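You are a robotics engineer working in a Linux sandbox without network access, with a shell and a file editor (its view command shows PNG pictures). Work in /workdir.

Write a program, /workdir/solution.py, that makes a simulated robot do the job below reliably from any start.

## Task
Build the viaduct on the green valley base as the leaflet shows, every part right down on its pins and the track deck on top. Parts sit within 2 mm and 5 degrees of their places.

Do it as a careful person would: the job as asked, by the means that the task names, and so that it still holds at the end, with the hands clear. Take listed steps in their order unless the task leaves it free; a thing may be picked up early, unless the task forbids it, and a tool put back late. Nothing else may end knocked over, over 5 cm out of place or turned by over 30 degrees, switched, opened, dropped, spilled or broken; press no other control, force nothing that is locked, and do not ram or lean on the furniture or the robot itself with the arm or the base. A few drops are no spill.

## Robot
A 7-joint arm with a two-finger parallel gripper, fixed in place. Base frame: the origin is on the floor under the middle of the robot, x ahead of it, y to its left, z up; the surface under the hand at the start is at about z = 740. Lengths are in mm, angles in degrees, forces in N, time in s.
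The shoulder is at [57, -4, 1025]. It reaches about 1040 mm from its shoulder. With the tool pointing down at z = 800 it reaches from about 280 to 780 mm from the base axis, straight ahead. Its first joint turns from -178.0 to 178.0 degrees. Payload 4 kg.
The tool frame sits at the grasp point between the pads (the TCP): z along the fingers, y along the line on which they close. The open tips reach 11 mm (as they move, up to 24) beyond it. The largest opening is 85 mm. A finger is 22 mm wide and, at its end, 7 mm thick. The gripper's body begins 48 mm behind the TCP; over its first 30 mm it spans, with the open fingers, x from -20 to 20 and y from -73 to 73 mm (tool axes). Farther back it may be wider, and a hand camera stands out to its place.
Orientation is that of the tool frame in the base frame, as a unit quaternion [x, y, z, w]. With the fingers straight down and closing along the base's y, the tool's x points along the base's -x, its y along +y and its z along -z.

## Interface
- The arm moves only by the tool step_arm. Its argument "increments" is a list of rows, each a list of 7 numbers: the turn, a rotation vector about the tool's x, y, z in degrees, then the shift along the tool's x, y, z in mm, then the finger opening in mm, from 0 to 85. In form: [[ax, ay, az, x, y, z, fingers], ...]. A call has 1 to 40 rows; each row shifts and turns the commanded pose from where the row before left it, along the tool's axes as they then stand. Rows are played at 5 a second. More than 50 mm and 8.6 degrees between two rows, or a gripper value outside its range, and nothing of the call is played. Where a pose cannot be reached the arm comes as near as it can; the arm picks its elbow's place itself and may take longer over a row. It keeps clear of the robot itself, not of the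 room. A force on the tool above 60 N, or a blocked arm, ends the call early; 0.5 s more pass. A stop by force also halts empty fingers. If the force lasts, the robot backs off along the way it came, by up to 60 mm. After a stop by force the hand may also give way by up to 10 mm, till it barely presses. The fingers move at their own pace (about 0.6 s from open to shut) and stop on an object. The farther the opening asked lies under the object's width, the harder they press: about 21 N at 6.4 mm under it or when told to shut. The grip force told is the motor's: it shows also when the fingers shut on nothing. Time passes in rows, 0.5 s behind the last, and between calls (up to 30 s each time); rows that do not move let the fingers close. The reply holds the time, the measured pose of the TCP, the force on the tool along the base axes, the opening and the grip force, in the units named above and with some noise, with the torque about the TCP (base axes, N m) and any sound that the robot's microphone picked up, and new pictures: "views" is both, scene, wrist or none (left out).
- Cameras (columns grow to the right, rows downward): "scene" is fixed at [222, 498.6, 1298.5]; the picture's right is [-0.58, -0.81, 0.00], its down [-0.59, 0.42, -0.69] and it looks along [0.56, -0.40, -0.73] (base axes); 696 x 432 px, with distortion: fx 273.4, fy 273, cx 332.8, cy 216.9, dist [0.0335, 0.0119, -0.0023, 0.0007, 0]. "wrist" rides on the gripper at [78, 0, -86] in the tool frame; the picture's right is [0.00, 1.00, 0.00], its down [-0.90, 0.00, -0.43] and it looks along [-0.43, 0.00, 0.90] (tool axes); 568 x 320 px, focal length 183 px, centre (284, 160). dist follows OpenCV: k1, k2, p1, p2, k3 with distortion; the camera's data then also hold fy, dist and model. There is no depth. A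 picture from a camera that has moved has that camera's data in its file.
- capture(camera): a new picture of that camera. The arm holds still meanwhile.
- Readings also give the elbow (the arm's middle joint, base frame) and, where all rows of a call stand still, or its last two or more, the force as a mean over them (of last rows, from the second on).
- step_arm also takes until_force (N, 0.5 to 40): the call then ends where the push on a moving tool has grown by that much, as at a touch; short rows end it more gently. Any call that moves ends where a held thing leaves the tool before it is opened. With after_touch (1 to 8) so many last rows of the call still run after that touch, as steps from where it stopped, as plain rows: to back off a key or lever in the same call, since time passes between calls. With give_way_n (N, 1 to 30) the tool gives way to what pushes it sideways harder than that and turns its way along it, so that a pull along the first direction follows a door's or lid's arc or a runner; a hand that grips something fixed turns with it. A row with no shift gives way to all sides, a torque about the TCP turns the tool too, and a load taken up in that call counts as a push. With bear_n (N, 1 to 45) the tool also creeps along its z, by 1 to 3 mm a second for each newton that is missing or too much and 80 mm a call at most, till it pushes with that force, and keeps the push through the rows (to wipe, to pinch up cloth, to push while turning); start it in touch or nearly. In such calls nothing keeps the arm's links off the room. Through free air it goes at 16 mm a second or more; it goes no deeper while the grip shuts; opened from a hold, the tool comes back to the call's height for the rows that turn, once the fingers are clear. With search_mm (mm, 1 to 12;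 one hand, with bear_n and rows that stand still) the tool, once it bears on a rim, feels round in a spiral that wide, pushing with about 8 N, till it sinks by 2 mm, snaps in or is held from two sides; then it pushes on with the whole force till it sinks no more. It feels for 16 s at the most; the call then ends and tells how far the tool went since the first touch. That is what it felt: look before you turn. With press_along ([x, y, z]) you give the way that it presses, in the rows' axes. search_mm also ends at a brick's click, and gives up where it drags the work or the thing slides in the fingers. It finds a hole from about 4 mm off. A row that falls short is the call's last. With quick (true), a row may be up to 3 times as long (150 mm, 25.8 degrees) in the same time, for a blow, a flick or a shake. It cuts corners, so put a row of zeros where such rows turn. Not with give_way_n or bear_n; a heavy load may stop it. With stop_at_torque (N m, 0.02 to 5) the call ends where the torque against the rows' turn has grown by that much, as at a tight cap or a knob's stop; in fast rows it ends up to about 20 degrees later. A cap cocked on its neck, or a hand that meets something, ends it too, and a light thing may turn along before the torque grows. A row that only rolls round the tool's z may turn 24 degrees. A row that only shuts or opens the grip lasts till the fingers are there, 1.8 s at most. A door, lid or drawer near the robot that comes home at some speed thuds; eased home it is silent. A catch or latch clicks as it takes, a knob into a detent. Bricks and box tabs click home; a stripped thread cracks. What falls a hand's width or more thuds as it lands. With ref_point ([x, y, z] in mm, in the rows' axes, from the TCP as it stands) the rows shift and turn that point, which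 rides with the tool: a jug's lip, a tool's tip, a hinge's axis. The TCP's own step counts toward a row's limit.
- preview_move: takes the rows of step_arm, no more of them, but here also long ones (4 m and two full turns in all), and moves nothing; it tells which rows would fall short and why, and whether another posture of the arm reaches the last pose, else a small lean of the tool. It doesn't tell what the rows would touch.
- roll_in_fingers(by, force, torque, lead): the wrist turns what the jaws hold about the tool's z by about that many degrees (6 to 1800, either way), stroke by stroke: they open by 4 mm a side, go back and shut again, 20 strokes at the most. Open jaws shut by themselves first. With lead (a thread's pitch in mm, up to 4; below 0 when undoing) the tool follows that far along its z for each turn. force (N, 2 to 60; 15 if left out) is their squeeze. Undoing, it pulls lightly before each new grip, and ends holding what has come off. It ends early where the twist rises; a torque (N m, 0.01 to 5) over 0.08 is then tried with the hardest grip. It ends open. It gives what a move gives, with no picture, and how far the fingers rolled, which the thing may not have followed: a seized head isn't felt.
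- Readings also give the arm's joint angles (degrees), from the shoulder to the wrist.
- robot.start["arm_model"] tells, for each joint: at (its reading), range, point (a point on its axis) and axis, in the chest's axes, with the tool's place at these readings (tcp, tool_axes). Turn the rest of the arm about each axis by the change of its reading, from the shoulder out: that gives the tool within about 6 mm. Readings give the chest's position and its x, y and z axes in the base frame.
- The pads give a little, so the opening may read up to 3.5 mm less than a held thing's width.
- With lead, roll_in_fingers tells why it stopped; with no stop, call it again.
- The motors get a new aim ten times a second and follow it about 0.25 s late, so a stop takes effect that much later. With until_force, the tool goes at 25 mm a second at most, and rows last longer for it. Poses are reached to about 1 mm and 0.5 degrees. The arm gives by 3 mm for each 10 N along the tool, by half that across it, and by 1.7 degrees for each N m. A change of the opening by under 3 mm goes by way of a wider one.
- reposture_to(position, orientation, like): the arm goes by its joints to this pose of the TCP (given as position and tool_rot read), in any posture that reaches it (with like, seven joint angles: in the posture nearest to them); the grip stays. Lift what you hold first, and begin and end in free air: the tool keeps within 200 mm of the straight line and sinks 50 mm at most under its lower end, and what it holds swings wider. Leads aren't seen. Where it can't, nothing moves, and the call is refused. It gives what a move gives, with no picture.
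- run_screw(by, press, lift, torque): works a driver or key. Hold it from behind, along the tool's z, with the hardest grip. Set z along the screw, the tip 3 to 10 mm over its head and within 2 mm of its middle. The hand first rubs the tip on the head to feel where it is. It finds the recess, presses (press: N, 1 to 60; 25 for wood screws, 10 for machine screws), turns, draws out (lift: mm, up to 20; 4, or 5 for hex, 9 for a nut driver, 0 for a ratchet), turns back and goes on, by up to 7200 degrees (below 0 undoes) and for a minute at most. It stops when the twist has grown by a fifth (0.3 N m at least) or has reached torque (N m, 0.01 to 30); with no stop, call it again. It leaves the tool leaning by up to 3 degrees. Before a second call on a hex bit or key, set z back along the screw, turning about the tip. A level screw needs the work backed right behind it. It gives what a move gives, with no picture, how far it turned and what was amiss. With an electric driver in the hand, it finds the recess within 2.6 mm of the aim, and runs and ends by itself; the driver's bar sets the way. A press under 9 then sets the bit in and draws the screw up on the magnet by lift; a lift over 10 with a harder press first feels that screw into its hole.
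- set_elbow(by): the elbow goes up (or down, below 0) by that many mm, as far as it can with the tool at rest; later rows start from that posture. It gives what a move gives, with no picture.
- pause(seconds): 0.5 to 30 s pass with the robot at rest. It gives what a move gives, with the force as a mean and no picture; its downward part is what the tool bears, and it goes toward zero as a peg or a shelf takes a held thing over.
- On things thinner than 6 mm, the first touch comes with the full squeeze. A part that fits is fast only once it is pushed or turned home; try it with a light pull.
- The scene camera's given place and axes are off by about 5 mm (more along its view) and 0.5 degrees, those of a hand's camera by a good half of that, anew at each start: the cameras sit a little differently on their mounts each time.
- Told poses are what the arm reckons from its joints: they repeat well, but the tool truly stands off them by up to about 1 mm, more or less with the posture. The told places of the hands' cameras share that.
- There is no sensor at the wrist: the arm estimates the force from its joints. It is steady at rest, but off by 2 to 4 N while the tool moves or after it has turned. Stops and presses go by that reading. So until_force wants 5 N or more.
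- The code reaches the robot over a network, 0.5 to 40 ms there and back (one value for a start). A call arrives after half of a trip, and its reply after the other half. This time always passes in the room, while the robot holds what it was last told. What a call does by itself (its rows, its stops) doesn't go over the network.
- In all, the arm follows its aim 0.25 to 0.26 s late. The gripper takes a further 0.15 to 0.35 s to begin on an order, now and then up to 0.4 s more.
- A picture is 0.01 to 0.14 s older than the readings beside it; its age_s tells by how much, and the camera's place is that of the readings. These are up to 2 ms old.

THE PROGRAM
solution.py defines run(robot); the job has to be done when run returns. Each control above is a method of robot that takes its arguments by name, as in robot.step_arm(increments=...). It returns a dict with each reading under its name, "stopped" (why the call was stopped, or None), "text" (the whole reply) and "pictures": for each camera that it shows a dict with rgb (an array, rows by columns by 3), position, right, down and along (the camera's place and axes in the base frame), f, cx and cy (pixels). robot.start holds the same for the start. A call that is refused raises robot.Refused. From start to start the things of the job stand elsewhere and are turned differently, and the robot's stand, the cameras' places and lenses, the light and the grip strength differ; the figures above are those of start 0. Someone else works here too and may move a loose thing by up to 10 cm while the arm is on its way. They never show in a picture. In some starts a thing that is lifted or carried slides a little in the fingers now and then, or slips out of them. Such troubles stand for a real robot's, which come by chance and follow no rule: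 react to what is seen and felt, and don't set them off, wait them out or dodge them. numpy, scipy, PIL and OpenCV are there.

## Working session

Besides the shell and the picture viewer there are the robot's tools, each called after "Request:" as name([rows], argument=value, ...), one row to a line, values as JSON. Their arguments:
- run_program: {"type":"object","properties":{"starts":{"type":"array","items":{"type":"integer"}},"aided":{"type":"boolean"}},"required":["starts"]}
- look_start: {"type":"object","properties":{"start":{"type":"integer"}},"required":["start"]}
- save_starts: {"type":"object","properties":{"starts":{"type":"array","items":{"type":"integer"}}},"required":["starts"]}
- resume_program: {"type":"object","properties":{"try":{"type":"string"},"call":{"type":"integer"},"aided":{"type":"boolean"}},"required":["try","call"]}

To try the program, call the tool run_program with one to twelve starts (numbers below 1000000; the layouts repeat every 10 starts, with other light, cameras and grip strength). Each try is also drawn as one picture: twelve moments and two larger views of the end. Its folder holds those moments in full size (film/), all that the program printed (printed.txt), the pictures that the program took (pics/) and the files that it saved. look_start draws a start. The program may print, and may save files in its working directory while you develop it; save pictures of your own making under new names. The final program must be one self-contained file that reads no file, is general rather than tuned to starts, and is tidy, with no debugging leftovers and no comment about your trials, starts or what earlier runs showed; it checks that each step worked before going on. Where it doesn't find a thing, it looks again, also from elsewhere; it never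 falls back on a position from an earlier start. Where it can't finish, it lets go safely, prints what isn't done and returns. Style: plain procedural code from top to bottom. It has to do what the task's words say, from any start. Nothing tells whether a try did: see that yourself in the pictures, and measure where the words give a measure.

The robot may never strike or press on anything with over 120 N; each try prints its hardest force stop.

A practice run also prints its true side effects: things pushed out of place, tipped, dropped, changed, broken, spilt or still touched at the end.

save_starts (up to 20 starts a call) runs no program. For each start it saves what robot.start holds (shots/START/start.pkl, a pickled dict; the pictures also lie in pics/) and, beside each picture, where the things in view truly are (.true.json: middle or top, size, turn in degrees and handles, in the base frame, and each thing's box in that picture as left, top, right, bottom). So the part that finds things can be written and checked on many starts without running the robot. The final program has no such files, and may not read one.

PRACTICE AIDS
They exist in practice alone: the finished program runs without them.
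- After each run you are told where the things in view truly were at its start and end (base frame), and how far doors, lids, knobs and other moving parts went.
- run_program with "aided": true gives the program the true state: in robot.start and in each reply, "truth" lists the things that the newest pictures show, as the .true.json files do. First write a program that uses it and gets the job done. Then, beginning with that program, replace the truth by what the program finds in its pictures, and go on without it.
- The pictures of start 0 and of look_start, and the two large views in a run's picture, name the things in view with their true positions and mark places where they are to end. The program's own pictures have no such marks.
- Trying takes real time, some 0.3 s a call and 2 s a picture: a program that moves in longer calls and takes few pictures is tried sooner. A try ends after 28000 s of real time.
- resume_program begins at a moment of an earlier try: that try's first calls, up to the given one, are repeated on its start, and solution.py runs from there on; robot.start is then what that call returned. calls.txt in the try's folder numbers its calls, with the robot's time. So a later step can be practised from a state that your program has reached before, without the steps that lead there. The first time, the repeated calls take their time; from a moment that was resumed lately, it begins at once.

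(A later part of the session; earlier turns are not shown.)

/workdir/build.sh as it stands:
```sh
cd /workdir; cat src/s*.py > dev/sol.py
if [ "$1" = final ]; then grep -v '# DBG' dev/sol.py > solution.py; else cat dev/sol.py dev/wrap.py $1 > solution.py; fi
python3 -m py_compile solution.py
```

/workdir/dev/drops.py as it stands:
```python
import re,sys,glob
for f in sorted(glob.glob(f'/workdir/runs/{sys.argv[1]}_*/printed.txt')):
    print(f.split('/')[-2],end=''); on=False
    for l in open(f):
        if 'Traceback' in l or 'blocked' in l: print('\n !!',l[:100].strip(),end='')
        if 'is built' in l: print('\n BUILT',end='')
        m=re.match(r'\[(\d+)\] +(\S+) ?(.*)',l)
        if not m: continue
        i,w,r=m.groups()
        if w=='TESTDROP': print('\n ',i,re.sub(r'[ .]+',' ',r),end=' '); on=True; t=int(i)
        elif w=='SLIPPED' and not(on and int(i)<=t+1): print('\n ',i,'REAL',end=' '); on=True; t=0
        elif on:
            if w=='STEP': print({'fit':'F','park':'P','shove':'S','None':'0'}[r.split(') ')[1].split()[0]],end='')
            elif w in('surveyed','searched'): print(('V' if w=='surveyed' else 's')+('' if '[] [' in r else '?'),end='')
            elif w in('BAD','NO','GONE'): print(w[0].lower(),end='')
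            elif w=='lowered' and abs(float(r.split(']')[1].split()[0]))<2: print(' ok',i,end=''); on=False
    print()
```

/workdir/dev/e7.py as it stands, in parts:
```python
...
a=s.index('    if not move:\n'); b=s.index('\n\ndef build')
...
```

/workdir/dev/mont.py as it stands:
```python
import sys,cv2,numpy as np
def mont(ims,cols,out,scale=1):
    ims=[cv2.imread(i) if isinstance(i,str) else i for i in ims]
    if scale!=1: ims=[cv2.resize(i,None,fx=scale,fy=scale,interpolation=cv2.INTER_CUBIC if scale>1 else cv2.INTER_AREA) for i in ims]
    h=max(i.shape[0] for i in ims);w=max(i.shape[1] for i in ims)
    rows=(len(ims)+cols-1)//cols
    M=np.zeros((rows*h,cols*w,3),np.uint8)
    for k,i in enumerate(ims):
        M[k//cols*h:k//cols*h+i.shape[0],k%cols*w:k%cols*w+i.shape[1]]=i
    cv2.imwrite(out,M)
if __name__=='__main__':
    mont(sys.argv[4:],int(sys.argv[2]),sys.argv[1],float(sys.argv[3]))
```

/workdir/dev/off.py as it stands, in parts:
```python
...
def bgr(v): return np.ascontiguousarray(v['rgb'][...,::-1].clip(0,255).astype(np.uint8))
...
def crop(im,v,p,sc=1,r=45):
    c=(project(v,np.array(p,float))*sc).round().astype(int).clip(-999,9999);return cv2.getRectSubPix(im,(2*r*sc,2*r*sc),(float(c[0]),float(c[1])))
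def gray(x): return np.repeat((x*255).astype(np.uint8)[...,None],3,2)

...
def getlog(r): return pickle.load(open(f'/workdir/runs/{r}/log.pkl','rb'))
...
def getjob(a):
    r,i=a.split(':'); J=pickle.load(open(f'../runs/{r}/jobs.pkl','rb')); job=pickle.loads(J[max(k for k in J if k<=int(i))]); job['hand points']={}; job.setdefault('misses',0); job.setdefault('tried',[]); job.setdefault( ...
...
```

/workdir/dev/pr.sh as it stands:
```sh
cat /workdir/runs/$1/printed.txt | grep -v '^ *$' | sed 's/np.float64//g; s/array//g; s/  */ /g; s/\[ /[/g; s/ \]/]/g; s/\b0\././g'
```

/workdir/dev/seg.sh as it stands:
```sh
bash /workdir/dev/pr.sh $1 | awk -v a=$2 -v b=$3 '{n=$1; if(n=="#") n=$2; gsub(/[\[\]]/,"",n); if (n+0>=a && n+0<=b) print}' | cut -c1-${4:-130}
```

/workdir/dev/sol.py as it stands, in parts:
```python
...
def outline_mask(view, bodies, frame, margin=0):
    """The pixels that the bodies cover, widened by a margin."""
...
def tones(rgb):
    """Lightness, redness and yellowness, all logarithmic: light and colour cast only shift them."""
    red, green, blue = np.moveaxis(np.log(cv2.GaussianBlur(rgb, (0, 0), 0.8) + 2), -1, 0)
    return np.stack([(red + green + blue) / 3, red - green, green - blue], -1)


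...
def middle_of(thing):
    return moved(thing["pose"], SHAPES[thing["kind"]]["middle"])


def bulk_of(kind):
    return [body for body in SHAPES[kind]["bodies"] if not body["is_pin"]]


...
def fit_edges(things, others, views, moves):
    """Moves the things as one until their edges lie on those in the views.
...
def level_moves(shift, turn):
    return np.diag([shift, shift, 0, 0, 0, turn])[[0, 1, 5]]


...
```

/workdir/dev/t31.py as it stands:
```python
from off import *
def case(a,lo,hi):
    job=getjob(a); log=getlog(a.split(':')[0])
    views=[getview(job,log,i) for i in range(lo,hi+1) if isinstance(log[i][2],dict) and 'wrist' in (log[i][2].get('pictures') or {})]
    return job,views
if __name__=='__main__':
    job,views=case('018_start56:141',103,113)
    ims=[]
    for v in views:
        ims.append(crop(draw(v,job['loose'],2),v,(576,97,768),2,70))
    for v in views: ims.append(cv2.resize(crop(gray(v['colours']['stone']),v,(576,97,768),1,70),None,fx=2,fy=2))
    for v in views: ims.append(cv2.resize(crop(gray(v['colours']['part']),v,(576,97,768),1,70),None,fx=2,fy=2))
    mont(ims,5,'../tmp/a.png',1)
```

Request:
run_program(starts=[70,71,72,73,74,75,76,77])

```text
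start 70: the program ran to its end; ended at 1629 s after 793 calls; force stops 0; side effects: none; picture: runs/024_start70/film.png
truly, at the start (base frame, mm): stone abutment middle [608.0, -348.0, 771.0], turned 78.0 degrees; stone abutment middle [449.0, 127.0, 771.0], turned 11.0 degrees; pier footing middle [418.0, -9.0, 751.0], turned -155.0 degrees; short stone pier middle [540.0, -314.0, 763.0], turned -162.0 degrees; pier cap middle [437.0, 64.0, 748.0], turned -19.0 degrees; pier footing middle [491.0, 247.0, 751.0], turned 87.0 degrees; tall stone pier middle [664.0, -215.0, 775.0], turned 65.0 degrees; pier cap middle [642.0, -42.0, 748.0], turned -87.0 degrees; pier footing middle [691.0, 41.0, 751.0], turned 82.0 degrees; medium stone pier middle [688.0, -118.0, 769.0], turned -159.0 degrees; pier cap middle [591.0, -93.0, 748.0], turned 100.0 degrees; girder span middle [713.0, 231.0, 748.0], turned 14.0 degrees; girder span middle [589.0, 90.0, 748.0], turned -96.0 degrees; girder span middle [438.0, -190.0, 748.0], turned 24.0 degrees; girder span middle [421.0, -110.0, 748.0], turned -158.0 degrees; track deck middle [535.0, -56.0, 748.0], turned -91.0 degrees
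truly, at the end (base frame, mm): stone abutment middle [770.0, -247.0, 831.0], turned -90.0 degrees; stone abutment middle [770.0, 133.0, 831.0], turned 90.0 degrees; pier footing middle [770.0, -57.0, 763.0], turned 90.0 degrees; short stone pier middle [770.0, 32.0, 813.0], turned 90.0 degrees; pier cap middle [770.0, -147.0, 836.0], turned 90.0 degrees; pier footing middle [770.0, 33.0, 787.0], turned 90.0 degrees; tall stone pier middle [770.0, -57.0, 801.0], turned 90.0 degrees; pier cap middle [770.0, -57.0, 836.0], turned 90.0 degrees; pier footing middle [770.0, -147.0, 775.0], turned 90.0 degrees; medium stone pier middle [770.0, -147.0, 807.0], turned -90.0 degrees; pier cap middle [770.0, 33.0, 836.0], turned -90.0 degrees; girder span middle [770.0, -12.0, 848.0], turned -90.0 degrees; girder span middle [770.0, -192.0, 848.0], turned -90.0 degrees; girder span middle [770.0, -102.0, 848.0], turned -90.0 degrees; girder span middle [770.0, 78.0, 848.0], turned 90.0 degrees; track deck middle [770.0, -57.0, 857.0], turned 90.0 degrees

start 71: the program ran to its end; ended at 1485 s after 715 calls; force stops 0; side effects: none; picture: runs/024_start71/film.png
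truly, at the start (base frame, mm): stone abutment middle [606.0, -172.0, 771.0], turned -38.0 degrees; stone abutment middle [616.0, 162.0, 771.0], turned -178.0 degrees; pier footing middle [399.0, 251.0, 751.0], turned -94.0 degrees; short stone pier middle [703.0, -209.0, 763.0], turned 86.0 degrees; pier cap middle [623.0, -101.0, 748.0], turned 10.0 degrees; pier footing middle [458.0, 359.0, 751.0], turned -129.0 degrees; tall stone pier middle [567.0, -234.0, 775.0], turned -102.0 degrees; pier cap middle [541.0, 410.0, 748.0], turned -175.0 degrees; pier footing middle [587.0, 36.0, 751.0], turned -118.0 degrees; medium stone pier middle [540.0, -110.0, 769.0], turned 94.0 degrees; pier cap middle [558.0, 103.0, 748.0], turned -62.0 degrees; girder span middle [364.0, 149.0, 748.0], turned 120.0 degrees; girder span middle [644.0, 276.0, 748.0], turned -128.0 degrees; girder span middle [402.0, -63.0, 748.0], turned 66.0 degrees; girder span middle [378.0, -197.0, 748.0], turned 60.0 degrees; track deck middle [492.0, 43.0, 748.0], turned -90.0 degrees
truly, at the end (base frame, mm): stone abutment middle [720.0, 233.0, 831.0], turned 91.0 degrees; stone abutment middle [720.0, -147.0, 831.0], turned -90.0 degrees; pier footing middle [720.0, -47.0, 775.0], turned -90.0 degrees; short stone pier middle [720.0, 133.0, 813.0], turned 90.0 degrees; pier cap middle [720.0, 133.0, 836.0], turned -90.0 degrees; pier footing middle [720.0, 43.0, 763.0], turned 90.0 degrees; tall stone pier middle [720.0, 43.0, 801.0], turned -90.0 degrees; pier cap middle [721.0, 43.0, 836.0], turned 90.0 degrees; pier footing middle [720.0, 133.0, 787.0], turned -90.0 degrees; medium stone pier middle [720.0, -47.0, 807.0], turned -90.0 degrees; pier cap middle [399.0, 263.0, 749.0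], turned 60.0 degrees; girder span middle [364.0, 149.0, 748.0], turned 120.0 degrees; girder span middle [644.0, 276.0, 748.0], turned -128.0 degrees; girder span middle [402.0, -63.0, 748.0], turned 66.0 degrees; girder span middle [378.0, -197.0, 748.0], turned 60.0 degrees; track deck middle [492.0, 43.0, 748.0], turned -90.0 degrees

start 72: the program ran to its end; ended at 1660 s after 847 calls; force stops 0; side effects: via cap0 is still touched; picture: runs/024_start72/film.png
truly, at the start (base frame, mm): stone abutment middle [569.0, -217.0, 771.0], turned -122.0 degrees; stone abutment middle [475.0, 232.0, 771.0], turned 69.0 degrees; pier footing middle [599.0, 337.0, 751.0], turned -135.0 degrees; short stone pier middle [352.0, -234.0, 763.0], turned -45.0 degrees; pier cap middle [792.0, 285.0, 748.0], turned -23.0 degrees; pier footing middle [408.0, -10.0, 751.0], turned 176.0 degrees; tall stone pier middle [374.0, -111.0, 775.0], turned 71.0 degrees; pier cap middle [540.0, 176.0, 748.0], turned 163.0 degrees; pier footing middle [600.0, 94.0, 751.0], turned -93.0 degrees; medium stone pier middle [597.0, -114.0, 769.0], turned 110.0 degrees; pier cap middle [446.0, -289.0, 748.0], turned 178.0 degrees; girder span middle [618.0, 208.0, 748.0], turned -56.0 degrees; girder span middle [602.0, -38.0, 748.0], turned 20.0 degrees; girder span middle [349.0, 103.0, 748.0], turned 39.0 degrees; girder span middle [551.0, -308.0, 748.0], turned 33.0 degrees; track deck middle [492.0, -7.0, 748.0], turned -90.0 degrees
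truly, at the end (base frame, mm): stone abutment middle [720.0, 183.0, 831.0], turned 90.0 degrees; stone abutment middle [720.0, -197.0, 831.0], turned -90.0 degrees; pier footing middle [720.0, -97.0, 775.0], turned -90.0 degrees; short stone pier middle [720.0, 83.0, 813.0], turned 90.0 degrees; pier cap middle [472.0, -4.0, 938.0], turned 180.0 degrees; pier footing middle [720.0, -7.0, 763.0], turned 90.0 degrees; tall stone pier middle [721.0, -8.0, 801.0], turned 90.0 degrees; pier cap middle [721.0, 83.0, 836.0], turned 90.0 degrees; pier footing middle [720.0, 83.0, 787.0], turned -90.0 degrees; medium stone pier middle [720.0, -97.0, 807.0], turned -90.0 degrees; pier cap middle [720.0, -97.0, 836.0], turned -90.0 degrees; girder span middle [645.0, -30.0, 756.0], turned 157.0 degrees; girder span middle [723.0, 38.0, 843.0], turned -87.0 degrees; girder span middle [720.0, 128.0, 848.0], turned 90.0 degrees; girder span middle [551.0, -308.0, 748.0], turned 33.0 degrees; track deck middle [492.0, -7.0, 748.0], turned -90.0 degrees

start 73: the program ran to its end; ended at 1428 s after 675 calls; force stops 0; side effects: none; picture: runs/024_start73/film.png
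truly, at the start (base frame, mm): stone abutment middle [506.0, -377.0, 771.0], turned -166.0 degrees; stone abutment middle [569.0, -174.0, 771.0], turned 79.0 degrees; pier footing middle [603.0, -385.0, 751.0], turned -34.0 degrees; short stone pier middle [243.0, -437.0, 763.0], turned -117.0 degrees; pier cap middle [702.0, -194.0, 748.0], turned -16.0 degrees; pier footing middle [732.0, -293.0, 751.0], turned 39.0 degrees; tall stone pier middle [362.0, -274.0, 775.0], turned -118.0 degrees; pier cap middle [346.0, -667.0, 748.0], turned -140.0 degrees; pier footing middle [654.0, -295.0, 751.0], turned 55.0 degrees; medium stone pier middle [294.0, -635.0, 769.0], turned -117.0 degrees; pier cap middle [222.0, -491.0, 748.0], turned 137.0 degrees; girder span middle [462.0, -178.0, 748.0], turned 65.0 degrees; girder span middle [584.0, -261.0, 748.0], turned 32.0 degrees; girder span middle [421.0, -463.0, 748.0], turned -9.0 degrees; girder span middle [288.0, -293.0, 748.0], turned 112.0 degrees; track deck middle [406.0, -355.0, 748.0], turned -134.0 degrees
truly, at the end (base frame, mm): stone abutment middle [440.0, -649.0, 831.0], turned -136.0 degrees; stone abutment middle [709.0, -380.0, 831.0], turned 44.0 degrees; pier footing middle [511.0, -578.0, 775.0], turned 45.0 degrees; short stone pier middle [638.0, -451.0, 813.0], turned 46.0 degrees; pier cap middle [638.0, -450.0, 836.0], turned -134.0 degrees; pier footing middle [575.0, -514.0, 763.0], turned 45.0 degrees; tall stone pier middle [575.0, -515.0, 801.0], turned -135.0 degrees; pier cap middle [511.0, -578.0, 836.0], turned 45.0 degrees; pier footing middle [638.0, -451.0, 787.0], turned 45.0 degrees; medium stone pier middle [511.0, -578.0, 807.0], turned -135.0 degrees; pier cap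 middle [575.0, -515.0, 836.0], turned -135.0 degrees; girder span middle [543.0, -547.0, 848.0], turned -135.0 degrees; girder span middle [607.0, -483.0, 848.0], turned 45.0 degrees; girder span middle [670.0, -419.0, 848.0], turned -135.0 degrees; girder span middle [480.0, -610.0, 848.0], turned -135.0 degrees; track deck middle [575.0, -514.0, 857.0], turned 45.0 degrees

start 74: the program ran to its end; ended at 1627 s after 823 calls; force stops 0; side effects: none; picture: runs/024_start74/film.png
truly, at the start (base frame, mm): stone abutment middle [390.0, -193.0, 771.0], turned 147.0 degrees; stone abutment middle [626.0, 319.0, 771.0], turned -164.0 degrees; pier footing middle [556.0, 245.0, 751.0], turned 125.0 degrees; short stone pier middle [418.0, -73.0, 763.0], turned 109.0 degrees; pier cap middle [437.0, 358.0, 748.0], turned -133.0 degrees; pier footing middle [604.0, -60.0, 751.0], turned 103.0 degrees; tall stone pier middle [324.0, -97.0, 775.0], turned -178.0 degrees; pier cap middle [711.0, 309.0, 748.0], turned 50.0 degrees; pier footing middle [591.0, 78.0, 751.0], turned -174.0 degrees; medium stone pier middle [650.0, 134.0, 769.0], turned -62.0 degrees; pier cap middle [374.0, 35.0, 748.0], turned 95.0 degrees; girder span middle [401.0, 232.0, 748.0], turned 51.0 degrees; girder span middle [647.0, 52.0, 748.0], turned -84.0 degrees; girder span middle [521.0, -214.0, 748.0], turned -16.0 degrees; girder span middle [563.0, -140.0, 748.0], turned -31.0 degrees; track deck middle [477.0, 103.0, 748.0], turned -90.0 degrees
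truly, at the end (base frame, mm): stone abutment middle [720.0, 233.0, 831.0], turned 90.0 degrees; stone abutment middle [720.0, -147.0, 831.0], turned -90.0 degrees; pier footing middle [720.0, -47.0, 775.0], turned 90.0 degrees; short stone pier middle [720.0, 133.0, 813.0], turned -90.0 degrees; pier cap middle [721.0, 133.0, 836.0], turned 89.0 degrees; pier footing middle [720.0, 133.0, 787.0], turned 90.0 degrees; tall stone pier middle [720.0, 43.0, 801.0], turned -90.0 degrees; pier cap middle [720.0, -47.0, 836.0], turned 91.0 degrees; pier footing middle [720.0, 43.0, 763.0], turned 90.0 degrees; medium stone pier middle [721.0, -47.0, 807.0], turned -90.0 degrees; pier cap middle [721.0, 43.0, 836.0], turned -90.0 degrees; girder span middle [721.0, 88.0, 848.0], turned -90.0 degrees; girder span middle [720.0, -92.0, 848.0], turned -90.0 degrees; girder span middle [720.0, -2.0, 848.0], turned 90.0 degrees; girder span middle [721.0, 178.0, 848.0], turned -90.0 degrees; track deck middle [720.0, 43.0, 857.0], turned -90.0 degrees

start 75: the program ran to its end; ended at 2508 s after 1181 calls; force stops 0; side effects: none; picture: runs/024_start75/film.png
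truly, at the start (base frame, mm): stone abutment middle [448.0, -155.0, 771.0], turned 5.0 degrees; stone abutment middle [629.0, 359.0, 771.0], turned -176.0 degrees; pier footing middle [780.0, 318.0, 751.0], turned 3.0 degrees; short stone pier middle [654.0, -243.0, 763.0], turned 141.0 degrees; pier cap middle [478.0, 43.0, 748.0], turned -75.0 degrees; pier footing middle [649.0, 75.0, 751.0], turned 79.0 degrees; tall stone pier middle [731.0, -205.0, 775.0], turned -37.0 degrees; pier cap middle [673.0, -99.0, 748.0], turned 24.0 degrees; pier footing middle [647.0, 243.0, 751.0], turned -18.0 degrees; medium stone pier middle [616.0, -143.0, 769.0], turned -95.0 degrees; pier cap middle [535.0, -183.0, 748.0], turned 31.0 degrees; girder span middle [675.0, 1.0, 748.0], turned -30.0 degrees; girder span middle [441.0, 293.0, 748.0], turned -175.0 degrees; girder span middle [395.0, 68.0, 748.0], turned -29.0 degrees; girder span middle [456.0, -62.0, 748.0], turned 154.0 degrees; track deck middle [557.0, 113.0, 748.0], turned -92.0 degrees
truly, at the end (base frame, mm): stone abutment middle [770.0, 233.0, 831.0], turned 90.0 degrees; stone abutment middle [770.0, -147.0, 831.0], turned -90.0 degrees; pier footing middle [770.0, -47.0, 775.0], turned 90.0 degrees; short stone pier middle [770.0, 133.0, 813.0], turned -90.0 degrees; pier cap middle [770.0, 133.0, 836.0], turned -91.0 degrees; pier footing middle [770.0, 43.0, 763.0], turned -90.0 degrees; tall stone pier middle [770.0, 43.0, 801.0], turned -90.0 degrees; pier cap middle [771.0, -47.0, 836.0], turned 91.0 degrees; pier footing middle [770.0, 133.0, 787.0], turned 90.0 degrees; medium stone pier middle [770.0, -47.0, 807.0], turned 90.0 degrees; pier cap middle [770.0, 43.0, 836.0], turned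 91.0 degrees; girder span middle [771.0, 178.0, 848.0], turned 90.0 degrees; girder span middle [771.0, -2.0, 848.0], turned 90.0 degrees; girder span middle [770.0, -92.0, 848.0], turned -90.0 degrees; girder span middle [770.0, 88.0, 847.0], turned 89.0 degrees; track deck middle [773.0, 62.0, 864.0], turned -91.0 degrees

start 76: the program ran to its end; ended at 1241 s after 577 calls; force stops 0; side effects: none; picture: runs/024_start76/film.png
truly, at the start (base frame, mm): stone abutment middle [795.0, -266.0, 771.0], turned 22.0 degrees; stone abutment middle [361.0, 102.0, 771.0], turned 108.0 degrees; pier footing middle [513.0, 265.0, 751.0], turned 58.0 degrees; short stone pier middle [318.0, -243.0, 763.0], turned -23.0 degrees; pier cap middle [704.0, -307.0, 748.0], turned -179.0 degrees; pier footing middle [433.0, 48.0, 751.0], turned -129.0 degrees; tall stone pier middle [371.0, -128.0, 775.0], turned -11.0 degrees; pier cap middle [582.0, 201.0, 748.0], turned 166.0 degrees; pier footing middle [594.0, 62.0, 751.0], turned 152.0 degrees; medium stone pier middle [644.0, -170.0, 769.0], turned -174.0 degrees; pier cap middle [449.0, -68.0, 748.0], turned 145.0 degrees; girder span middle [689.0, 196.0, 748.0], turned 47.0 degrees; girder span middle [602.0, -40.0, 748.0], turned 25.0 degrees; girder span middle [572.0, -227.0, 748.0], turned 121.0 degrees; girder span middle [424.0, -305.0, 748.0], turned 118.0 degrees; track deck middle [505.0, -63.0, 748.0], turned -90.0 degrees
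truly, at the end (base frame, mm): stone abutment middle [720.0, -247.0, 831.0], turned -90.0 degrees; stone abutment middle [720.0, 133.0, 831.0], turned 90.0 degrees; pier footing middle [720.0, -147.0, 775.0], turned -90.0 degrees; short stone pier middle [720.0, 33.0, 813.0], turned -91.0 degrees; pier cap middle [720.0, -147.0, 836.0], turned 89.0 degrees; pier footing middle [720.0, -57.0, 763.0], turned 90.0 degrees; tall stone pier middle [720.0, -57.0, 801.0], turned -90.0 degrees; pier cap middle [720.0, -57.0, 836.0], turned 90.0 degrees; pier footing middle [720.0, 33.0, 787.0], turned -90.0 degrees; medium stone pier middle [720.0, -147.0, 807.0], turned -90.0 degrees; pier cap middle [720.0, 33.0, 836.0], turned 90.0 degrees; girder span middle [720.0, -192.0, 848.0], turned 90.0 degrees; girder span middle [720.0, -12.0, 848.0], turned 90.0 degrees; girder span middle [720.0, -102.0, 848.0], turned 90.0 degrees; girder span middle [720.0, 78.0, 848.0], turned 90.0 degrees; track deck middle [720.0, -56.0, 857.0], turned -90.0 degrees

start 77: the program ran to its end; ended at 2746 s after 1152 calls; force stops 0; side effects: none; picture: runs/024_start77/film.png
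truly, at the start (base frame, mm): stone abutment middle [463.0, 14.0, 771.0], turned 24.0 degrees; stone abutment middle [791.0, 287.0, 771.0], turned 57.0 degrees; pier footing middle [441.0, 160.0, 751.0], turned -89.0 degrees; short stone pier middle [538.0, -290.0, 763.0], turned 148.0 degrees; pier cap middle [507.0, -117.0, 748.0], turned -8.0 degrees; pier footing middle [429.0, 226.0, 751.0], turned 101.0 degrees; tall stone pier middle [422.0, -115.0, 775.0], turned -84.0 degrees; pier cap middle [663.0, -4.0, 748.0], turned 4.0 degrees; pier footing middle [631.0, 286.0, 751.0], turned 118.0 degrees; medium stone pier middle [638.0, -202.0, 769.0], turned -69.0 degrees; girder span middle [662.0, 99.0, 748.0], turned -102.0 degrees; girder span middle [719.0, 228.0, 748.0], turned 5.0 degrees; girder span middle [412.0, -211.0, 748.0], turned 17.0 degrees; girder span middle [676.0, -82.0, 748.0], turned 156.0 degrees; track deck middle [563.0, -27.0, 748.0], turned -88.0 degrees; concrete buffer stop middle [544.0, 398.0, 754.0], turned -2.0 degrees
truly, at the end (base frame, mm): stone abutment middle [770.0, -197.0, 831.0], turned -90.0 degrees; stone abutment middle [770.0, 183.0, 831.0], turned 90.0 degrees; pier footing middle [770.0, -97.0, 775.0], turned -90.0 degrees; short stone pier middle [770.0, 83.0, 813.0], turned -90.0 degrees; pier cap middle [770.0, -7.0, 836.0], turned -90.0 degrees; pier footing middle [770.0, -7.0, 763.0], turned -91.0 degrees; tall stone pier middle [770.0, -7.0, 801.0], turned 90.0 degrees; pier cap middle [770.0, 83.0, 836.0], turned 90.0 degrees; pier footing middle [770.0, 83.0, 787.0], turned 90.0 degrees; medium stone pier middle [770.0, -97.0, 807.0], turned 90.0 degrees; pier cap middle [770.0, -97.0, 836.0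], turned -89.0 degrees; girder span middle [770.0, 128.0, 848.0], turned -90.0 degrees; girder span middle [770.0, -52.0, 847.0], turned -90.0 degrees; girder span middle [770.0, 38.0, 847.0], turned 90.0 degrees; track deck middle [768.0, -7.0, 864.0], turned 81.0 degrees; viaduct leaflet middle [943.0, -24.0, 873.0], turned -93.0 degrees
```

```bash
cd /workdir; bash build.sh; python3 dev/drops.py 024
```

```text
024_start70
  212 medium pier [ 90 -3 148 ] sPsPsF ok 344
  487 deck [ -3 -110 125 ] sF
  522 deck [ -3 -0 171 ] FsFgsF ok 716
 BUILT
024_start71
  114 REAL sF ok 151
  271 REAL sF ok 308
  500 REAL sPsPgnsPgnsPgnsPgnsPsPgnsP
024_start72
  231 cap [-27 14 157 ] F ok 250
  306 girder [ 30 -2 158 ] sPsPsFsFsFsFsFsF
024_start73
  63 abutment [190 -3 151 ] sPsPsF ok 206
  518 deck [ 2 -47 175 ] sF
  564 deck [ -0 -4 192 ] sF ok 637
 BUILT
024_start74
  82 REAL sF ok 140
  211 tall pier [ -1 -0 163 ] sPsPbsPsF ok 394
  430 cap [-204 -97 142 ] sF ok 469
  580 REAL sPsF ok 659
  676 deck [ -2 0 188 ] sF
  739 deck [ 2 -249 186 ] sF ok 778
 BUILT
024_start75
  129 footing [ -0 -4 134 ] sP
  182 REAL sPsF ok 257
  359 tall pier [ 1 -2 190 ] sPsPsF ok 495
  583 girder [-93 -71 146 ] sF ok 623
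  696 deck [ 2 -1 179 ] s?s?s?V?0V?0V?0V?0V?0V?0V?0V?0V?0V?0V?0V?0V?0
024_start76
  436 deck [ 1 -77 130 ] sF
  471 deck [ 5 -16 146 ] sF ok 536
 BUILT
024_start77
  175 REAL sPsPsF
  305 REAL sF ok 341
  722 deck [ 0 -1 166 ] s0V?0V0V0V?0V0V?0V?0V0V?0V?0V?0V0
```

```bash
cd /workdir; bash dev/seg.sh 024_start71 490 720 | grep -v "seated?" | cut -c1-200; cat dev/off.py; cat dev/t34.py
```

```text
[490] look [.24 . .] .81
[494] grip 24.0 24.0
# 498 REFUSED reposture_to it found no way there; nothing moved
# 499 reposture_to 1015.6 the held thing left the tool; the commanded pose is now the measured one {}
# 499 POSTURE [78. 42. 14. 104. 39. 59. -49.] [67.6, 35.3, 7.4, 106.1, 35.8, 53.5, -15.1]
[500] SLIPPED [387.6 275.1 864.5]
[512] CHECK 4
[525] searched 0 [] [('cap', ([501.94, 343.64, 750.67]), ([. , .27, -.96]), (.73))]
[525] STEP ('cap', 90) park ('cap', ([502., 344.]), ([. , .3, -1.]), (2.6))
[528] look [-.03 .37 -.51] .78
[532] grip 24.0 24.0
[539] parked 1.25
[543] route 0 [850, 900, 875]
[554] CHECK 4
[567] searched 0 [] [('cap', ([398.51, 265.12, 758.8]), ([., 1., .]), (.56))]
[567] STEP ('cap', 90) park ('cap', ([399., 265.]), ([., 1., .]), (4.8))
[571] GONE cap [398.51 265.12 758.8] .23
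[571] NO PICK
[583] searched 0 [] [('cap', ([398.47, 265.19, 758.8]), ([., 1., .]), (.58))]
[583] STEP ('cap', 90) park ('cap', ([398., 265.]), ([., 1., .]), (5.4))
[586] GONE cap [398.47 265.19 758.8] .2
[586] NO PICK
[597] searched 0 [] [('cap', ([398.52, 265.13, 758.8]), ([., 1., .]), (.55))]
[597] STEP ('cap', 90) park ('cap', ([399., 265.]), ([., 1., .]), (7.8))
[601] GONE cap [398.52 265.13 758.8] .22
[601] NO PICK
[613] searched 0 [] [('cap', ([398.64, 265.29, 758.8]), ([., 1., .]), (.56))]
[613] STEP ('cap', 90) park ('cap', ([399., 265.]), ([., 1., .]), (8.4))
[616] GONE cap [398.64 265.29 758.8] .2
[616] NO PICK
[627] searched 0 [] [('cap', ([398.59, 265.09, 758.8]), ([., 1., .]), (.54))]
[627] STEP ('cap', 90) park ('cap', ([399., 265.]), ([., 1., .]), (.5))
[630] look [-.16 . .] .76
[634] grip 24.0 24.0
[640] parked 1.93
[654] CHECK 4
[667] searched 0 [] [('cap', ([399.24, 262.98, 758.8]), ([., 1., .]), (.54))]
[667] STEP ('cap', 90) park ('cap', ([399., 263.]), ([., 1., .]), (4.3))
[670] GONE cap [399.24 262.98 758.8] .19
[670] NO PICK
[681] searched 0 [] [('cap', ([399.11, 263.04, 758.8]), ([., -1., .]), (.56))]
[681] STEP ('cap', 90) park ('cap', ([399., 263.]), ([., -1., .]), (4.3))
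[686] look [.47 . -.] .63
[690] grip 24.0 24.0
# 694 REFUSED reposture_to it found no way there; nothing moved
[698] parked 6.93
[713] CHECK 4
import pickle,types,os,json,glob,sys,time
from sol import *
import sol
from mont import mont
np.set_printoptions(precision=2,suppress=True,linewidth=190)
def truth(s):
    T={}
    for c in ('scene','wrist'):
        for k in (s%10,s%10+10):
            j=json.load(open(f'/workdir/shots/{k}/pics/000_{c}.true.json'))
            for t in (j if isinstance(j,list) else j.get('things',j)):
                T[(t['name'],)+tuple(np.round(t['centre'])[:2])]=t
    return list(T.values())
def load(s,run=None):
    run=run or sorted(glob.glob(f'/workdir/runs/*_start{s}'))[-1].split('/')[-1][:3]
    log=pickle.load(open(f'/workdir/runs/{run}_start{s}/log.pkl','rb'))
    job=new_job(types.SimpleNamespace(start=log[0][2]))
    f=f'/workdir/tmp/cal_{run}_{s}.pkl'
    v0=[make_view(job,job['reply'],c) for c in job['reply']['pictures']]
    if os.path.exists(f): job.update(pickle.load(open(f,'rb')))
    views=[]
    for n,k,r in log[1:]:
        if isinstance(r,dict) and 'wrist' in (r.get('pictures') or {}):
            views.append(make_view(job,take_in(job,r),'wrist'))
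            if len(views)==4 and job['wood'] is None:
                job["wood"] = np.median([view["wood"] for view in views], axis=0)
                for view in views: sort_colours(job, view, job["wood"])
                spot_base(job,views);find_walls(job,views)
            if len(views)==(12 if run=='007' else 14): break
    if not os.path.exists(f):
        calibrate(job,views)
        pickle.dump({k:job[k] for k in ('table','mount','calibrated','wood','walls','front','middle')},open(f,'wb'))
    return job,views,v0
def bgr(v): return np.ascontiguousarray(v['rgb'][...,::-1].clip(0,255).astype(np.uint8))
if __name__=='__main__':
    print(truth(0)[:3])
    for s in [0,1,2,3,4,5,6,7,8,19]:
        job,views,v0=load(s);print(s,len(truth(s)),job['table'],job['wood'])
        if s in(0,):
            mont([bgr(v) for v in views],3,'../tmp/a.png',.8)
def draw(v,things,sc=2,others=[],col=(0,255,255)):
    im=cv2.resize(bgr(v),None,fx=sc,fy=sc,interpolation=cv2.INTER_CUBIC)
    m,e=seen_edges(v,things,blockers(things+others))
    for a,b in zip(project(v,m+(e-m)*.5),project(v,m-(e-m)*.5)):
        cv2.line(im,tuple((((a+.5)*sc-.5)*16).astype(int).tolist()),tuple((((b+.5)*sc-.5)*16).astype(int).tolist()),col,1,cv2.LINE_AA,4)
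    return im
KIND={'stone abutment':'abutment','pier footing':'footing','short stone pier':'short pier','medium stone pier':'medium pier','tall stone pier':'tall pier','pier cap':'cap','girder span':'girder','track deck':'deck'}
def true_things(s,z=740):
    out=[]
    for t in truth(s):
        if t['name'] in KIND and not any(length(o['pose'][:2,3]-t['centre'][:2])<3 for o in out): out.append(dict(kind=KIND[t['name']],pose=flat_pose(*t['centre'][:2],z,t['yaw'])))
    return out
def pp(T): return np.r_[T[:3,3],heading(T[:3,0])]
def crop(im,v,p,sc=1,r=45):
    c=(project(v,np.array(p,float))*sc).round().astype(int).clip(-999,9999);return cv2.getRectSubPix(im,(2*r*sc,2*r*sc),(float(c[0]),float(c[1])))
def gray(x): return np.repeat((x*255).astype(np.uint8)[...,None],3,2)

def emb(job):
    import base64,zlib
    return base64.b64encode(zlib.compress(job if isinstance(job,bytes) else pickle.dumps({k: v for k, v in job.items() if k not in ('robot', 'reply', 'hand points', 'dbg', 'dbg2')}))).decode()
def getlog(r): return pickle.load(open(f'/workdir/runs/{r}/log.pkl','rb'))
def getview(job,log,i,c='wrist'): return make_view(job,take_in(job,log[i][2]),c)
def getjob(a):
    r,i=a.split(':'); J=pickle.load(open(f'../runs/{r}/jobs.pkl','rb')); job=pickle.loads(J[max(k for k in J if k<=int(i))]); job['hand points']={}; job.setdefault('misses',0); job.setdefault('tried',[]); job.setdefault('random',np.random.default_rng(0)); job.setdefault('foreign',pickle.loads(J[min(J)])['clutter']); return job
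def topview(job,c,R=170,sc=1.3,tool=None,op=0):
    F=inverse(job['front']); c=moved(F,c); n=int(2*R*sc); im=np.full((n,n,3),255,np.uint8)
    px=lambda p:((moved(F,p)[...,:2]-c[:2])*(1,-1)*sc+n/2).astype(np.int32)
    g=lattice(range(n),range(n)); P=moved(job['front'],np.c_[(g[:,1]-n/2)/sc+c[0],-(g[:,0]-n/2)/sc+c[1],0*g[:,0]])
    im[(wall_distance(job,P)<0).reshape(n,n)]=(255,200,200); im[(np.abs(length(P[:,:2])%100)<1).reshape(n,n)]=(200,200,200)
    for b in job['clutter']: cv2.fillConvexPoly(im,cv2.convexHull(px(b['corners'])),(0,160,255))
    for t in known_things(job):
        for b in bodies_at(SHAPES[t['kind']]['bodies'],t['pose']): cv2.polylines(im,[cv2.convexHull(px(b['corners']))],True,(0,0,0))
    if tool is not None:
        for p in np.concatenate(hand_points(job,op)):
            q=moved(tool,p)
            if q[2]<job['table']+125: cv2.circle(im,tuple(px(q).tolist()),1,(0,0,255) if q[2]<job['table']+62 else (0,200,0))
    return im
# python3 t34.py out run:call:lo:hi[:kind] ...
from t31 import *
ims=[]
for a in sys.argv[2:]:
    r,c,lo,hi,*k=a.split(':')
    job,views=case(f'{r}:{c}',int(lo),int(hi))
    if k: job['loose']=job['loose'][:-int(k[0])]
    old=list(job['loose']); t=time.time(); print(a,missing_kinds(job),len(views)); review(job,views)
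    new=all_but(job['loose'],*old); print('  ',round(time.time()-t),'s missing',missing_kinds(job))
    for x in new: print('  +',x['kind'],middle_of(x),x['pose'][2,:3],round(x['trust'],2))
    rest=[f[0] for n in job.get('dbg',[]) for f in n if f and not any(f[0] is x for x in new)]
    for x in rest:
        if x['trust']>.35: print('  -',x['kind'],middle_of(x),x['pose'][2,:3],round(x['trust'],2))
    show=new or sorted(rest,key=lambda x:-x['trust'])[:1]
    if show:
        c=middle_of(show[-1]); vs=(nearest_views(job,views,c[None])*5)[:5]
        ims+=[crop(draw(v,show,2,all_but(known_things(job),*show)),v,c,2,55) for v in vs]
mont(ims,5,f'../tmp/{sys.argv[1]}.png',1)
```

```bash
cd /workdir/dev; export OMP_NUM_THREADS=1; cat t31.py | head -30; python3 t34.py a 024_start71:525:513:525:1 024_start71:567:555:567:1 024_start71:667:655:667:1
```

```text
from off import *
def case(a,lo,hi):
    job=getjob(a); log=getlog(a.split(':')[0])
    views=[getview(job,log,i) for i in range(lo,hi+1) if isinstance(log[i][2],dict) and 'wrist' in (log[i][2].get('pictures') or {})]
    return job,views
if __name__=='__main__':
    job,views=case('018_start56:141',103,113)
    ims=[]
    for v in views:
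        ims.append(crop(draw(v,job['loose'],2),v,(576,97,768),2,70))
    for v in views: ims.append(cv2.resize(crop(gray(v['colours']['stone']),v,(576,97,768),1,70),None,fx=2,fy=2))
    for v in views: ims.append(cv2.resize(crop(gray(v['colours']['part']),v,(576,97,768),1,70),None,fx=2,fy=2))
    mont(ims,5,'../tmp/a.png',1)
024_start71:525:513:525:1 ['cap'] 5
   8 s missing []
  + cap [501.94 343.64 750.67] [ 0.   -0.27 -0.96] 0.74
024_start71:567:555:567:1 ['cap'] 5
   7 s missing []
  + cap [398.51 265.12 758.8 ] [0. 1. 0.] 0.56
024_start71:667:655:667:1 ['cap'] 5
   6 s missing []
  + cap [399.24 263.02 758.8 ] [0. 1. 0.] 0.54
```

View /workdir/tmp/a.png

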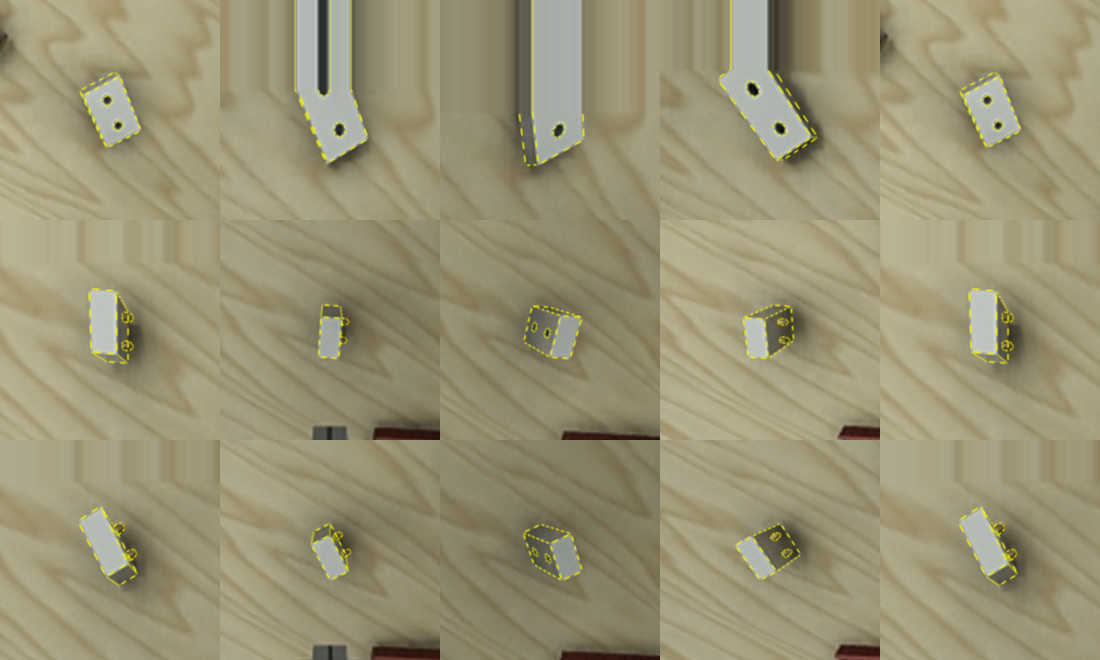

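```bash
cd /workdir/dev; export OMP_NUM_THREADS=1; cat > t38.py <<'EOF'
from t31 import *
job,views=case('024_start71:567',560,571)
t=job['loose'][-1]; c=middle_of(t); ims=[]
for v in views: ims.append(cv2.resize(crop(bgr(v),v,c,1,50),None,fx=2,fy=2))
for v in views: ims.append(cv2.resize(crop(gray(v['colours']['grey']),v,c,1,50),None,fx=2,fy=2))
for v in views: ims.append(cv2.resize(crop(gray(v['colours']['not table']),v,c,1,50),None,fx=2,fy=2))
mont(ims,len(views),'../tmp/a.png',1)
for v in views:
    T=tones(v['rgb'])-v['wood']; m=cv2.erode(outline_mask(v,bulk_of('cap'),t['pose']).astype(np.uint8),np.ones((5,5)))>0
    d=T[m&(T[...,0]<-0.05)]
    print(len(d),np.percentile(d,[10,50,90],axis=0).T.round(2).tolist() if len(d) else '', fit_edges([t],[],[v],level_moves(2,3))[1:])
EOF
python3 t38.py
```

```text
217 [[-0.5, -0.33, -0.19], [-0.05, -0.04, -0.03], [-0.14, -0.12, -0.11]] (np.float64(0.792321305960345), np.float64(27.18663508384911))
122 [[-0.86, -0.5, -0.21], [-0.07, -0.02, -0.0], [-0.19, -0.1, -0.05]] (np.float64(0.7687953311107253), np.float64(3.38227318586638))
219 [[-0.86, -0.54, -0.29], [-0.03, -0.0, 0.05], [-0.1, -0.04, 0.13]] (np.float64(0.7546727288182313), np.float64(26.856950436968866))
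108 [[-0.61, -0.48, -0.13], [-0.06, -0.02, 0.02], [-0.16, -0.08, 0.03]] (np.float64(0.7191242560852306), np.float64(31.84258458708829))
231 [[-0.93, -0.64, -0.48], [-0.02, 0.0, 0.03], [-0.07, -0.03, 0.09]] (np.float64(0.8455516971797024), np.float64(21.423871832428183))
```

View /workdir/tmp/a.png

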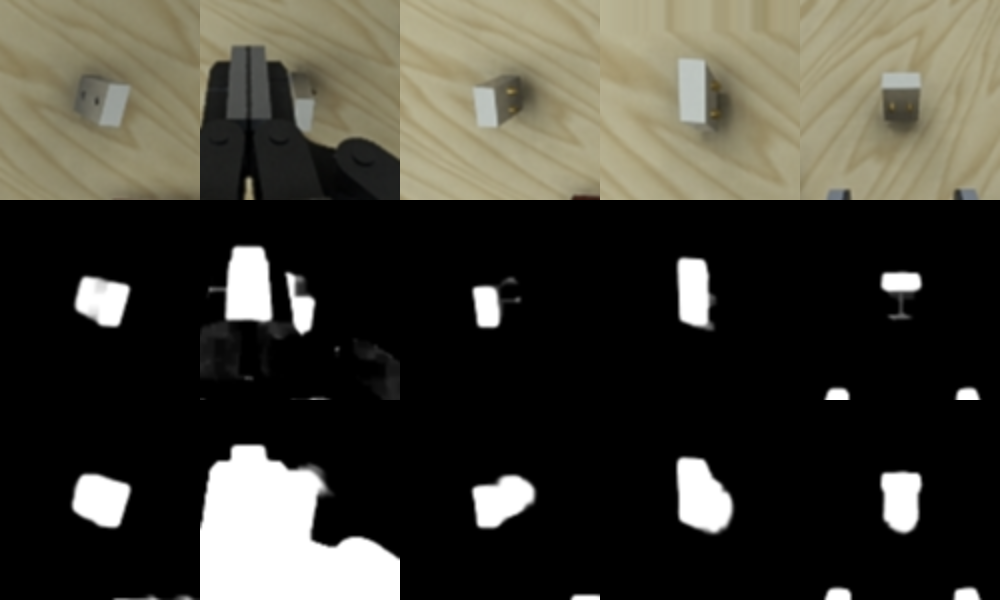

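```bash
cd /workdir; bash dev/seg.sh 024_start72 225 850 | grep -vE "seated.*True|^\[[0-9]*\] (look|hand)" | cut -c1-170 | head -90
```

```text
[226] grip 38.1 38.0
[231] TESTDROP cap [-27. 14. 157.]
[232] SLIPPED [733.1 19.1 896.1]
[236] STEP ('cap', 90) fit ('cap', ([445., -288.]), ([., ., 1.]), (1.2))
[243] grip 24.1 24.0
[249] slide .5 .68 .66
[250] lowered [. .] -.99 [-.1 -.96 -.99 -.23 .01 .11] [-.5, -.4, 7.6]
[254] STEP ('girder', -135) fit ('girder', ([349., 103.]), ([., ., 1.]), (.7))
[261] grip 22.8 23.2
[266] slide .0 .84 .78
[269] lowered [. .] -.91 [.04 -.91 -.91 -.18 -.32 -.24] [-1.0, -.9, 2.4]
[273] STEP ('girder', -45) fit ('girder', ([602., -38.]), ([., ., 1.]), (.5))
[281] grip 22.8 23.2
[286] slide .0 .75 .66
[289] lowered [. .] -1.1 [.15 .19 -1.1 -.08 .04 .04] [-1.0, -1.9, 4.6]
[293] STEP ('girder', 45) fit ('girder', ([618., 208.]), ([., ., 1.]), (.5))
[301] grip 22.8 23.2
[306] TESTDROP girder [30. -2. 158.]
[307] SLIPPED [716.3 -38.1 898.3]
[310] seated? girder [1.5 -2.93 . . . -2.12] False .25 .02
[324] seated? girder [3.79 4.57 8.25 3.1 -2.21 4.52] False .27 .01
[334] CHECK 4
[334] seated? cap [1.53 1.84 . . . -.18] False .47 .21
[348] seated? cap [1.95 3.47 -10.95 5.67 -.98 -.17] False .48 .32
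[348] seated? girder [-.79 -1.33 . . . -1.11] False .41 .36
[374] searched 1 [] [('cap', ([783.84, -10.42, 752.11]), ([1., ., .]), (.67))]
[384] closer 5 [] [('girder', ([644.16, -29.88, 755.26]), ([.16, -.05, -.99]), (.87))]
[384] STEP ('cap', 0) park ('cap', ([784., -10.]), ([1., ., .]), (6.3))
[392] grip 38.1 38.0
[399] parked 2.64
[413] CHECK 4
[413] seated? girder [1.16 -2.29 . . . .12] False .41 .35
[437] searched 0 [] [('cap', ([359.39, 212.55, 752.11]), ([-1., ., .]), (.68))]
[437] STEP ('cap', 0) park ('cap', ([359., 213.]), ([-1., ., .]), (3.4))
[444] grip 38.1 38.0
[450] parked 2.08
[454] route 0 [850, 900, 875]
[465] CHECK 4
[465] seated? girder [.64 -1.68 . . . -.22] False .42 .36
[489] searched 0 [] [('cap', ([358.62, 212.36, 746.11]), ([., ., 1.]), (.79))]
[489] STEP ('cap', 0) fit ('cap', ([359., 212.]), ([., ., 1.]), (.6))
[496] grip 38.1 38.0
[502] slide .0 .83 .83
[503] lowered [. .] 17.1 [-1.12 .86 17.1 .24 .41 -.] [-3.6, -.9, -1.1]
[506] slide .0 .83 .83
[507] lowered [-.7 .64] 17.1 [-1.28 1.05 17.1 -.24 .08 .01] [-2.9, .1, 2.9]
[510] slide .0 .83 .83
[511] lowered [.1 -1.1] 17.2 [-.4 .49 17.2 .08 -.08 .02] [.5, -1.7, .9]
[514] slide .0 .82 .83
[515] lowered [.76 .99] 17.2 [-.59 .69 17.2 .08 -.08 .04] [-1.6, .6, 4.3]
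[522] parked 1.4
[536] CHECK 4
[536] seated? girder [1.17 -2. . . . -.11] False .41 .35
[560] searched 0 [] [('cap', ([359.04, 212.21, 746.11]), ([., ., 1.]), (.83))]
[560] STEP ('cap', 0) fit ('cap', ([359., 212.]), ([., ., 1.]), (.6))
[567] grip 38.1 38.0
[573] slide .0 .89 .87
[574] lowered [. .] 16.8 [.69 .39 16.8 .08 -.08 .11] [.7, -1.7, 3.9]
[577] slide .0 .89 .87
[578] lowered [1.31 -.83] 17.0 [.5 .69 17. .08 -.08 .14] [.2, -.4, 1.8]
[581] slide .0 .89 .87
[582] lowered [-.44 1.64] 17.1 [-.04 1.15 17.1 -. . -.37] [-.1, -2.3, 2.7]
[585] slide .0 .89 .87
[586] lowered [-.85 -1.64] 16.9 [.65 .39 16.9 .08 .24 .05] [-1.3, -1.5, 1.8]
[593] parked 1.6
[607] CHECK 4
[607] seated? girder [.62 -2.68 . . . -2.87] False .44 .4
[631] searched 0 [] [('cap', ([358.76, 212.57, 746.11]), ([., ., 1.]), (.84))]
[631] STEP ('cap', 0) fit ('cap', ([359., 213.]), ([., ., 1.]), (1.6))
[638] grip 38.1 38.0
[644] slide .25 .82 .8
[645] lowered [. .] 16.45 [-.5 .61 16.45 .32 -.08 -.4] [-.5, 1.1, 1.9]
[648] slide .25 .82 .79
[649] lowered [-1.99 .82] 16.45 [-.83 -.07 16.45 -.08 -. -.41] [-1.0, -3.2, 1.7]
[652] slide .0 .81 .79
[653] lowered [.97 -2.08] 16.5 [.26 1. 16.5 .08 -. -.04] [.1, -.1, 2.5]
[656] slide .25 .81 .79
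[657] lowered [.72 2.29] 16.55 [-.53 1.3 16.55 .08 -. -.02] [.0, 1.0, 2.0]
[664] parked 1.05
[678] CHECK 4
[690] searched 0 [] [('cap', ([358.89, 211.72, 746.11]), ([., ., 1.]), (.82))]
[690] STEP ('cap', 0) fit ('cap', ([359., 212.]), ([., ., 1.]), (1.7))
[697] grip 38.1 38.0
[703] slide .0 .9 .87
[704] lowered [. .] 17.1 [-.28 .68 17.1 -.32 -.32 -.06] [-1.0, .9, 1.3]
[707] slide .0 .9 .87
[708] lowered [2.34 -.52] 16.9 [.11 2.72 16.9 -. .32 .12] [-1.7, -.4, .8]
[711] slide .0 .9 .88
[712] lowered [-1.38 1.97] 16.9 [-.32 .69 16.9 .16 .16 -.34] [1.9, -1.3, .9]
[715] slide .0 .89 .87
```

```bash
cd /workdir; bash dev/seg.sh 024_start72 345 362 | cut -c1-170; bash dev/seg.sh 024_start72 800 850 | grep -vE "seated.*True|^\[[0-9]*\] (look|hand|slide)" | cut -c1-170 | tail -32
```

```text
[348] seated? cap [1.95 3.47 -10.95 5.67 -.98 -.17] False .48 .32
[348] seated? cap [.17 .19 . . . .46] True .85 .85
[348] seated? girder [-.35 .05 . . . -.71] True .93 .93
[348] seated? girder [-.79 -1.33 . . . -1.11] False .41 .36
[362] seated? girder [-.85 -.63 -5.1 -.54 8.8 -.1] True .9 .9
[805] CHECK 4
[817] searched 0 [] [('cap', ([358.71, 212.82, 746.11]), ([., ., 1.]), (.84))]
[817] STEP ('cap', 0) fit ('cap', ([359., 213.]), ([., ., 1.]), (2.9))
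[824] grip 38.1 38.0
[831] lowered [. .] 17.57 [.02 -1.47 17.57 -.32 -.08 .22] [.9, -2.1, 1.5]
[835] lowered [2.38 .31] 15.94 [-.52 -2.42 15.94 -.1 -.18 .33] [-1.5, -1.0, -.1]
[839] lowered [-1.97 1.38] 18.53 [.51 -.7 18.53 .18 .33 .04] [2.0, -.8, 2.9]
[843] lowered [.52 -2.34] 18.09 [-1.2 -1.34 18.09 -. -.16 .05] [-1.2, -.5, .7]
```

```bash
cd /workdir; bash dev/pr.sh 024_start72 | tail -14 | cut -c1-200; cd dev; python3 - <<'EOF'
from off import *
log=getlog('024_start72')
for i in range(842,len(log)):
    n,k,r=log[i]; print(i,n,r['position'] if isinstance(r,dict) else r, r['joint angles'] if isinstance(r,dict) else '', r['gripper_width'])
job=getjob('024_start72:817')
for t in job['loose']: print(t['kind'],middle_of(t),t['pose'][2,:3])
EOF
```

```text
[834] slide -1.0 .89 .89
[834] hand [-.42 -.1 -.16] .95
[835] lowered [2.38 .31] 15.94 [-.52 -2.42 15.94 -.1 -.18 .33] [-1.5, -1.0, -.1]
[838] slide -3.5 .84 .81
[838] hand [.07 -.14 .11] .82
[839] lowered [-1.97 1.38] 18.53 [.51 -.7 18.53 .18 .33 .04] [2.0, -.8, 2.9]
[842] slide -3.25 .84 .81
[842] hand [.09 -.09 .07] .81
[843] lowered [.52 -2.34] 18.09 [-1.2 -1.34 18.09 -. -.16 .05] [-1.2, -.5, .7]
Not done: the cap at 0 mm from the middle of the base.
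Not done: the girder at 45 mm from the middle of the base.
Not done: the girder at 135 mm from the middle of the base.
Not done: the deck at 0 mm from the middle of the base.
real 1659 cpu 215 pics 227
842 step_arm [719.7, -19.1, 885.1] [-15.9, 62.9, -4.0, 38.7, -25.2, 86.5, 107.2] 38.1
843 step_arm [720.3, -21.1, 871.2] [-16.4, 64.0, -4.4, 39.3, -25.3, 85.3, 108.2] 38.1
844 step_arm [720.4, -21.0, 871.2] [-16.4, 64.0, -4.4, 39.3, -25.3, 85.3, 108.2] 38.1
845 step_arm [720.3, -21.0, 885.6] [-16.4, 63.3, -4.5, 38.2, -25.2, 86.8, 107.3] 38.1
846 step_arm [720.2, -21.0, 899.3] [-16.3, 62.8, -4.6, 36.7, -25.1, 88.6, 106.4] 38.1
847 reposture_to [471.2, -4.2, 960.0] [-0.7, 19.1, -0.2, 100.0, 0.3, 61.0, 0.2] 38.1
deck [491.63  -7.48 748.61] [0. 0. 1.]
girder [ 550.18 -307.26  748.11] [0. 0. 1.]
girder [644.16 -29.88 755.26] [ 0.16 -0.05 -0.99]
cap [358.71 212.82 746.11] [0. 0. 1.]
```

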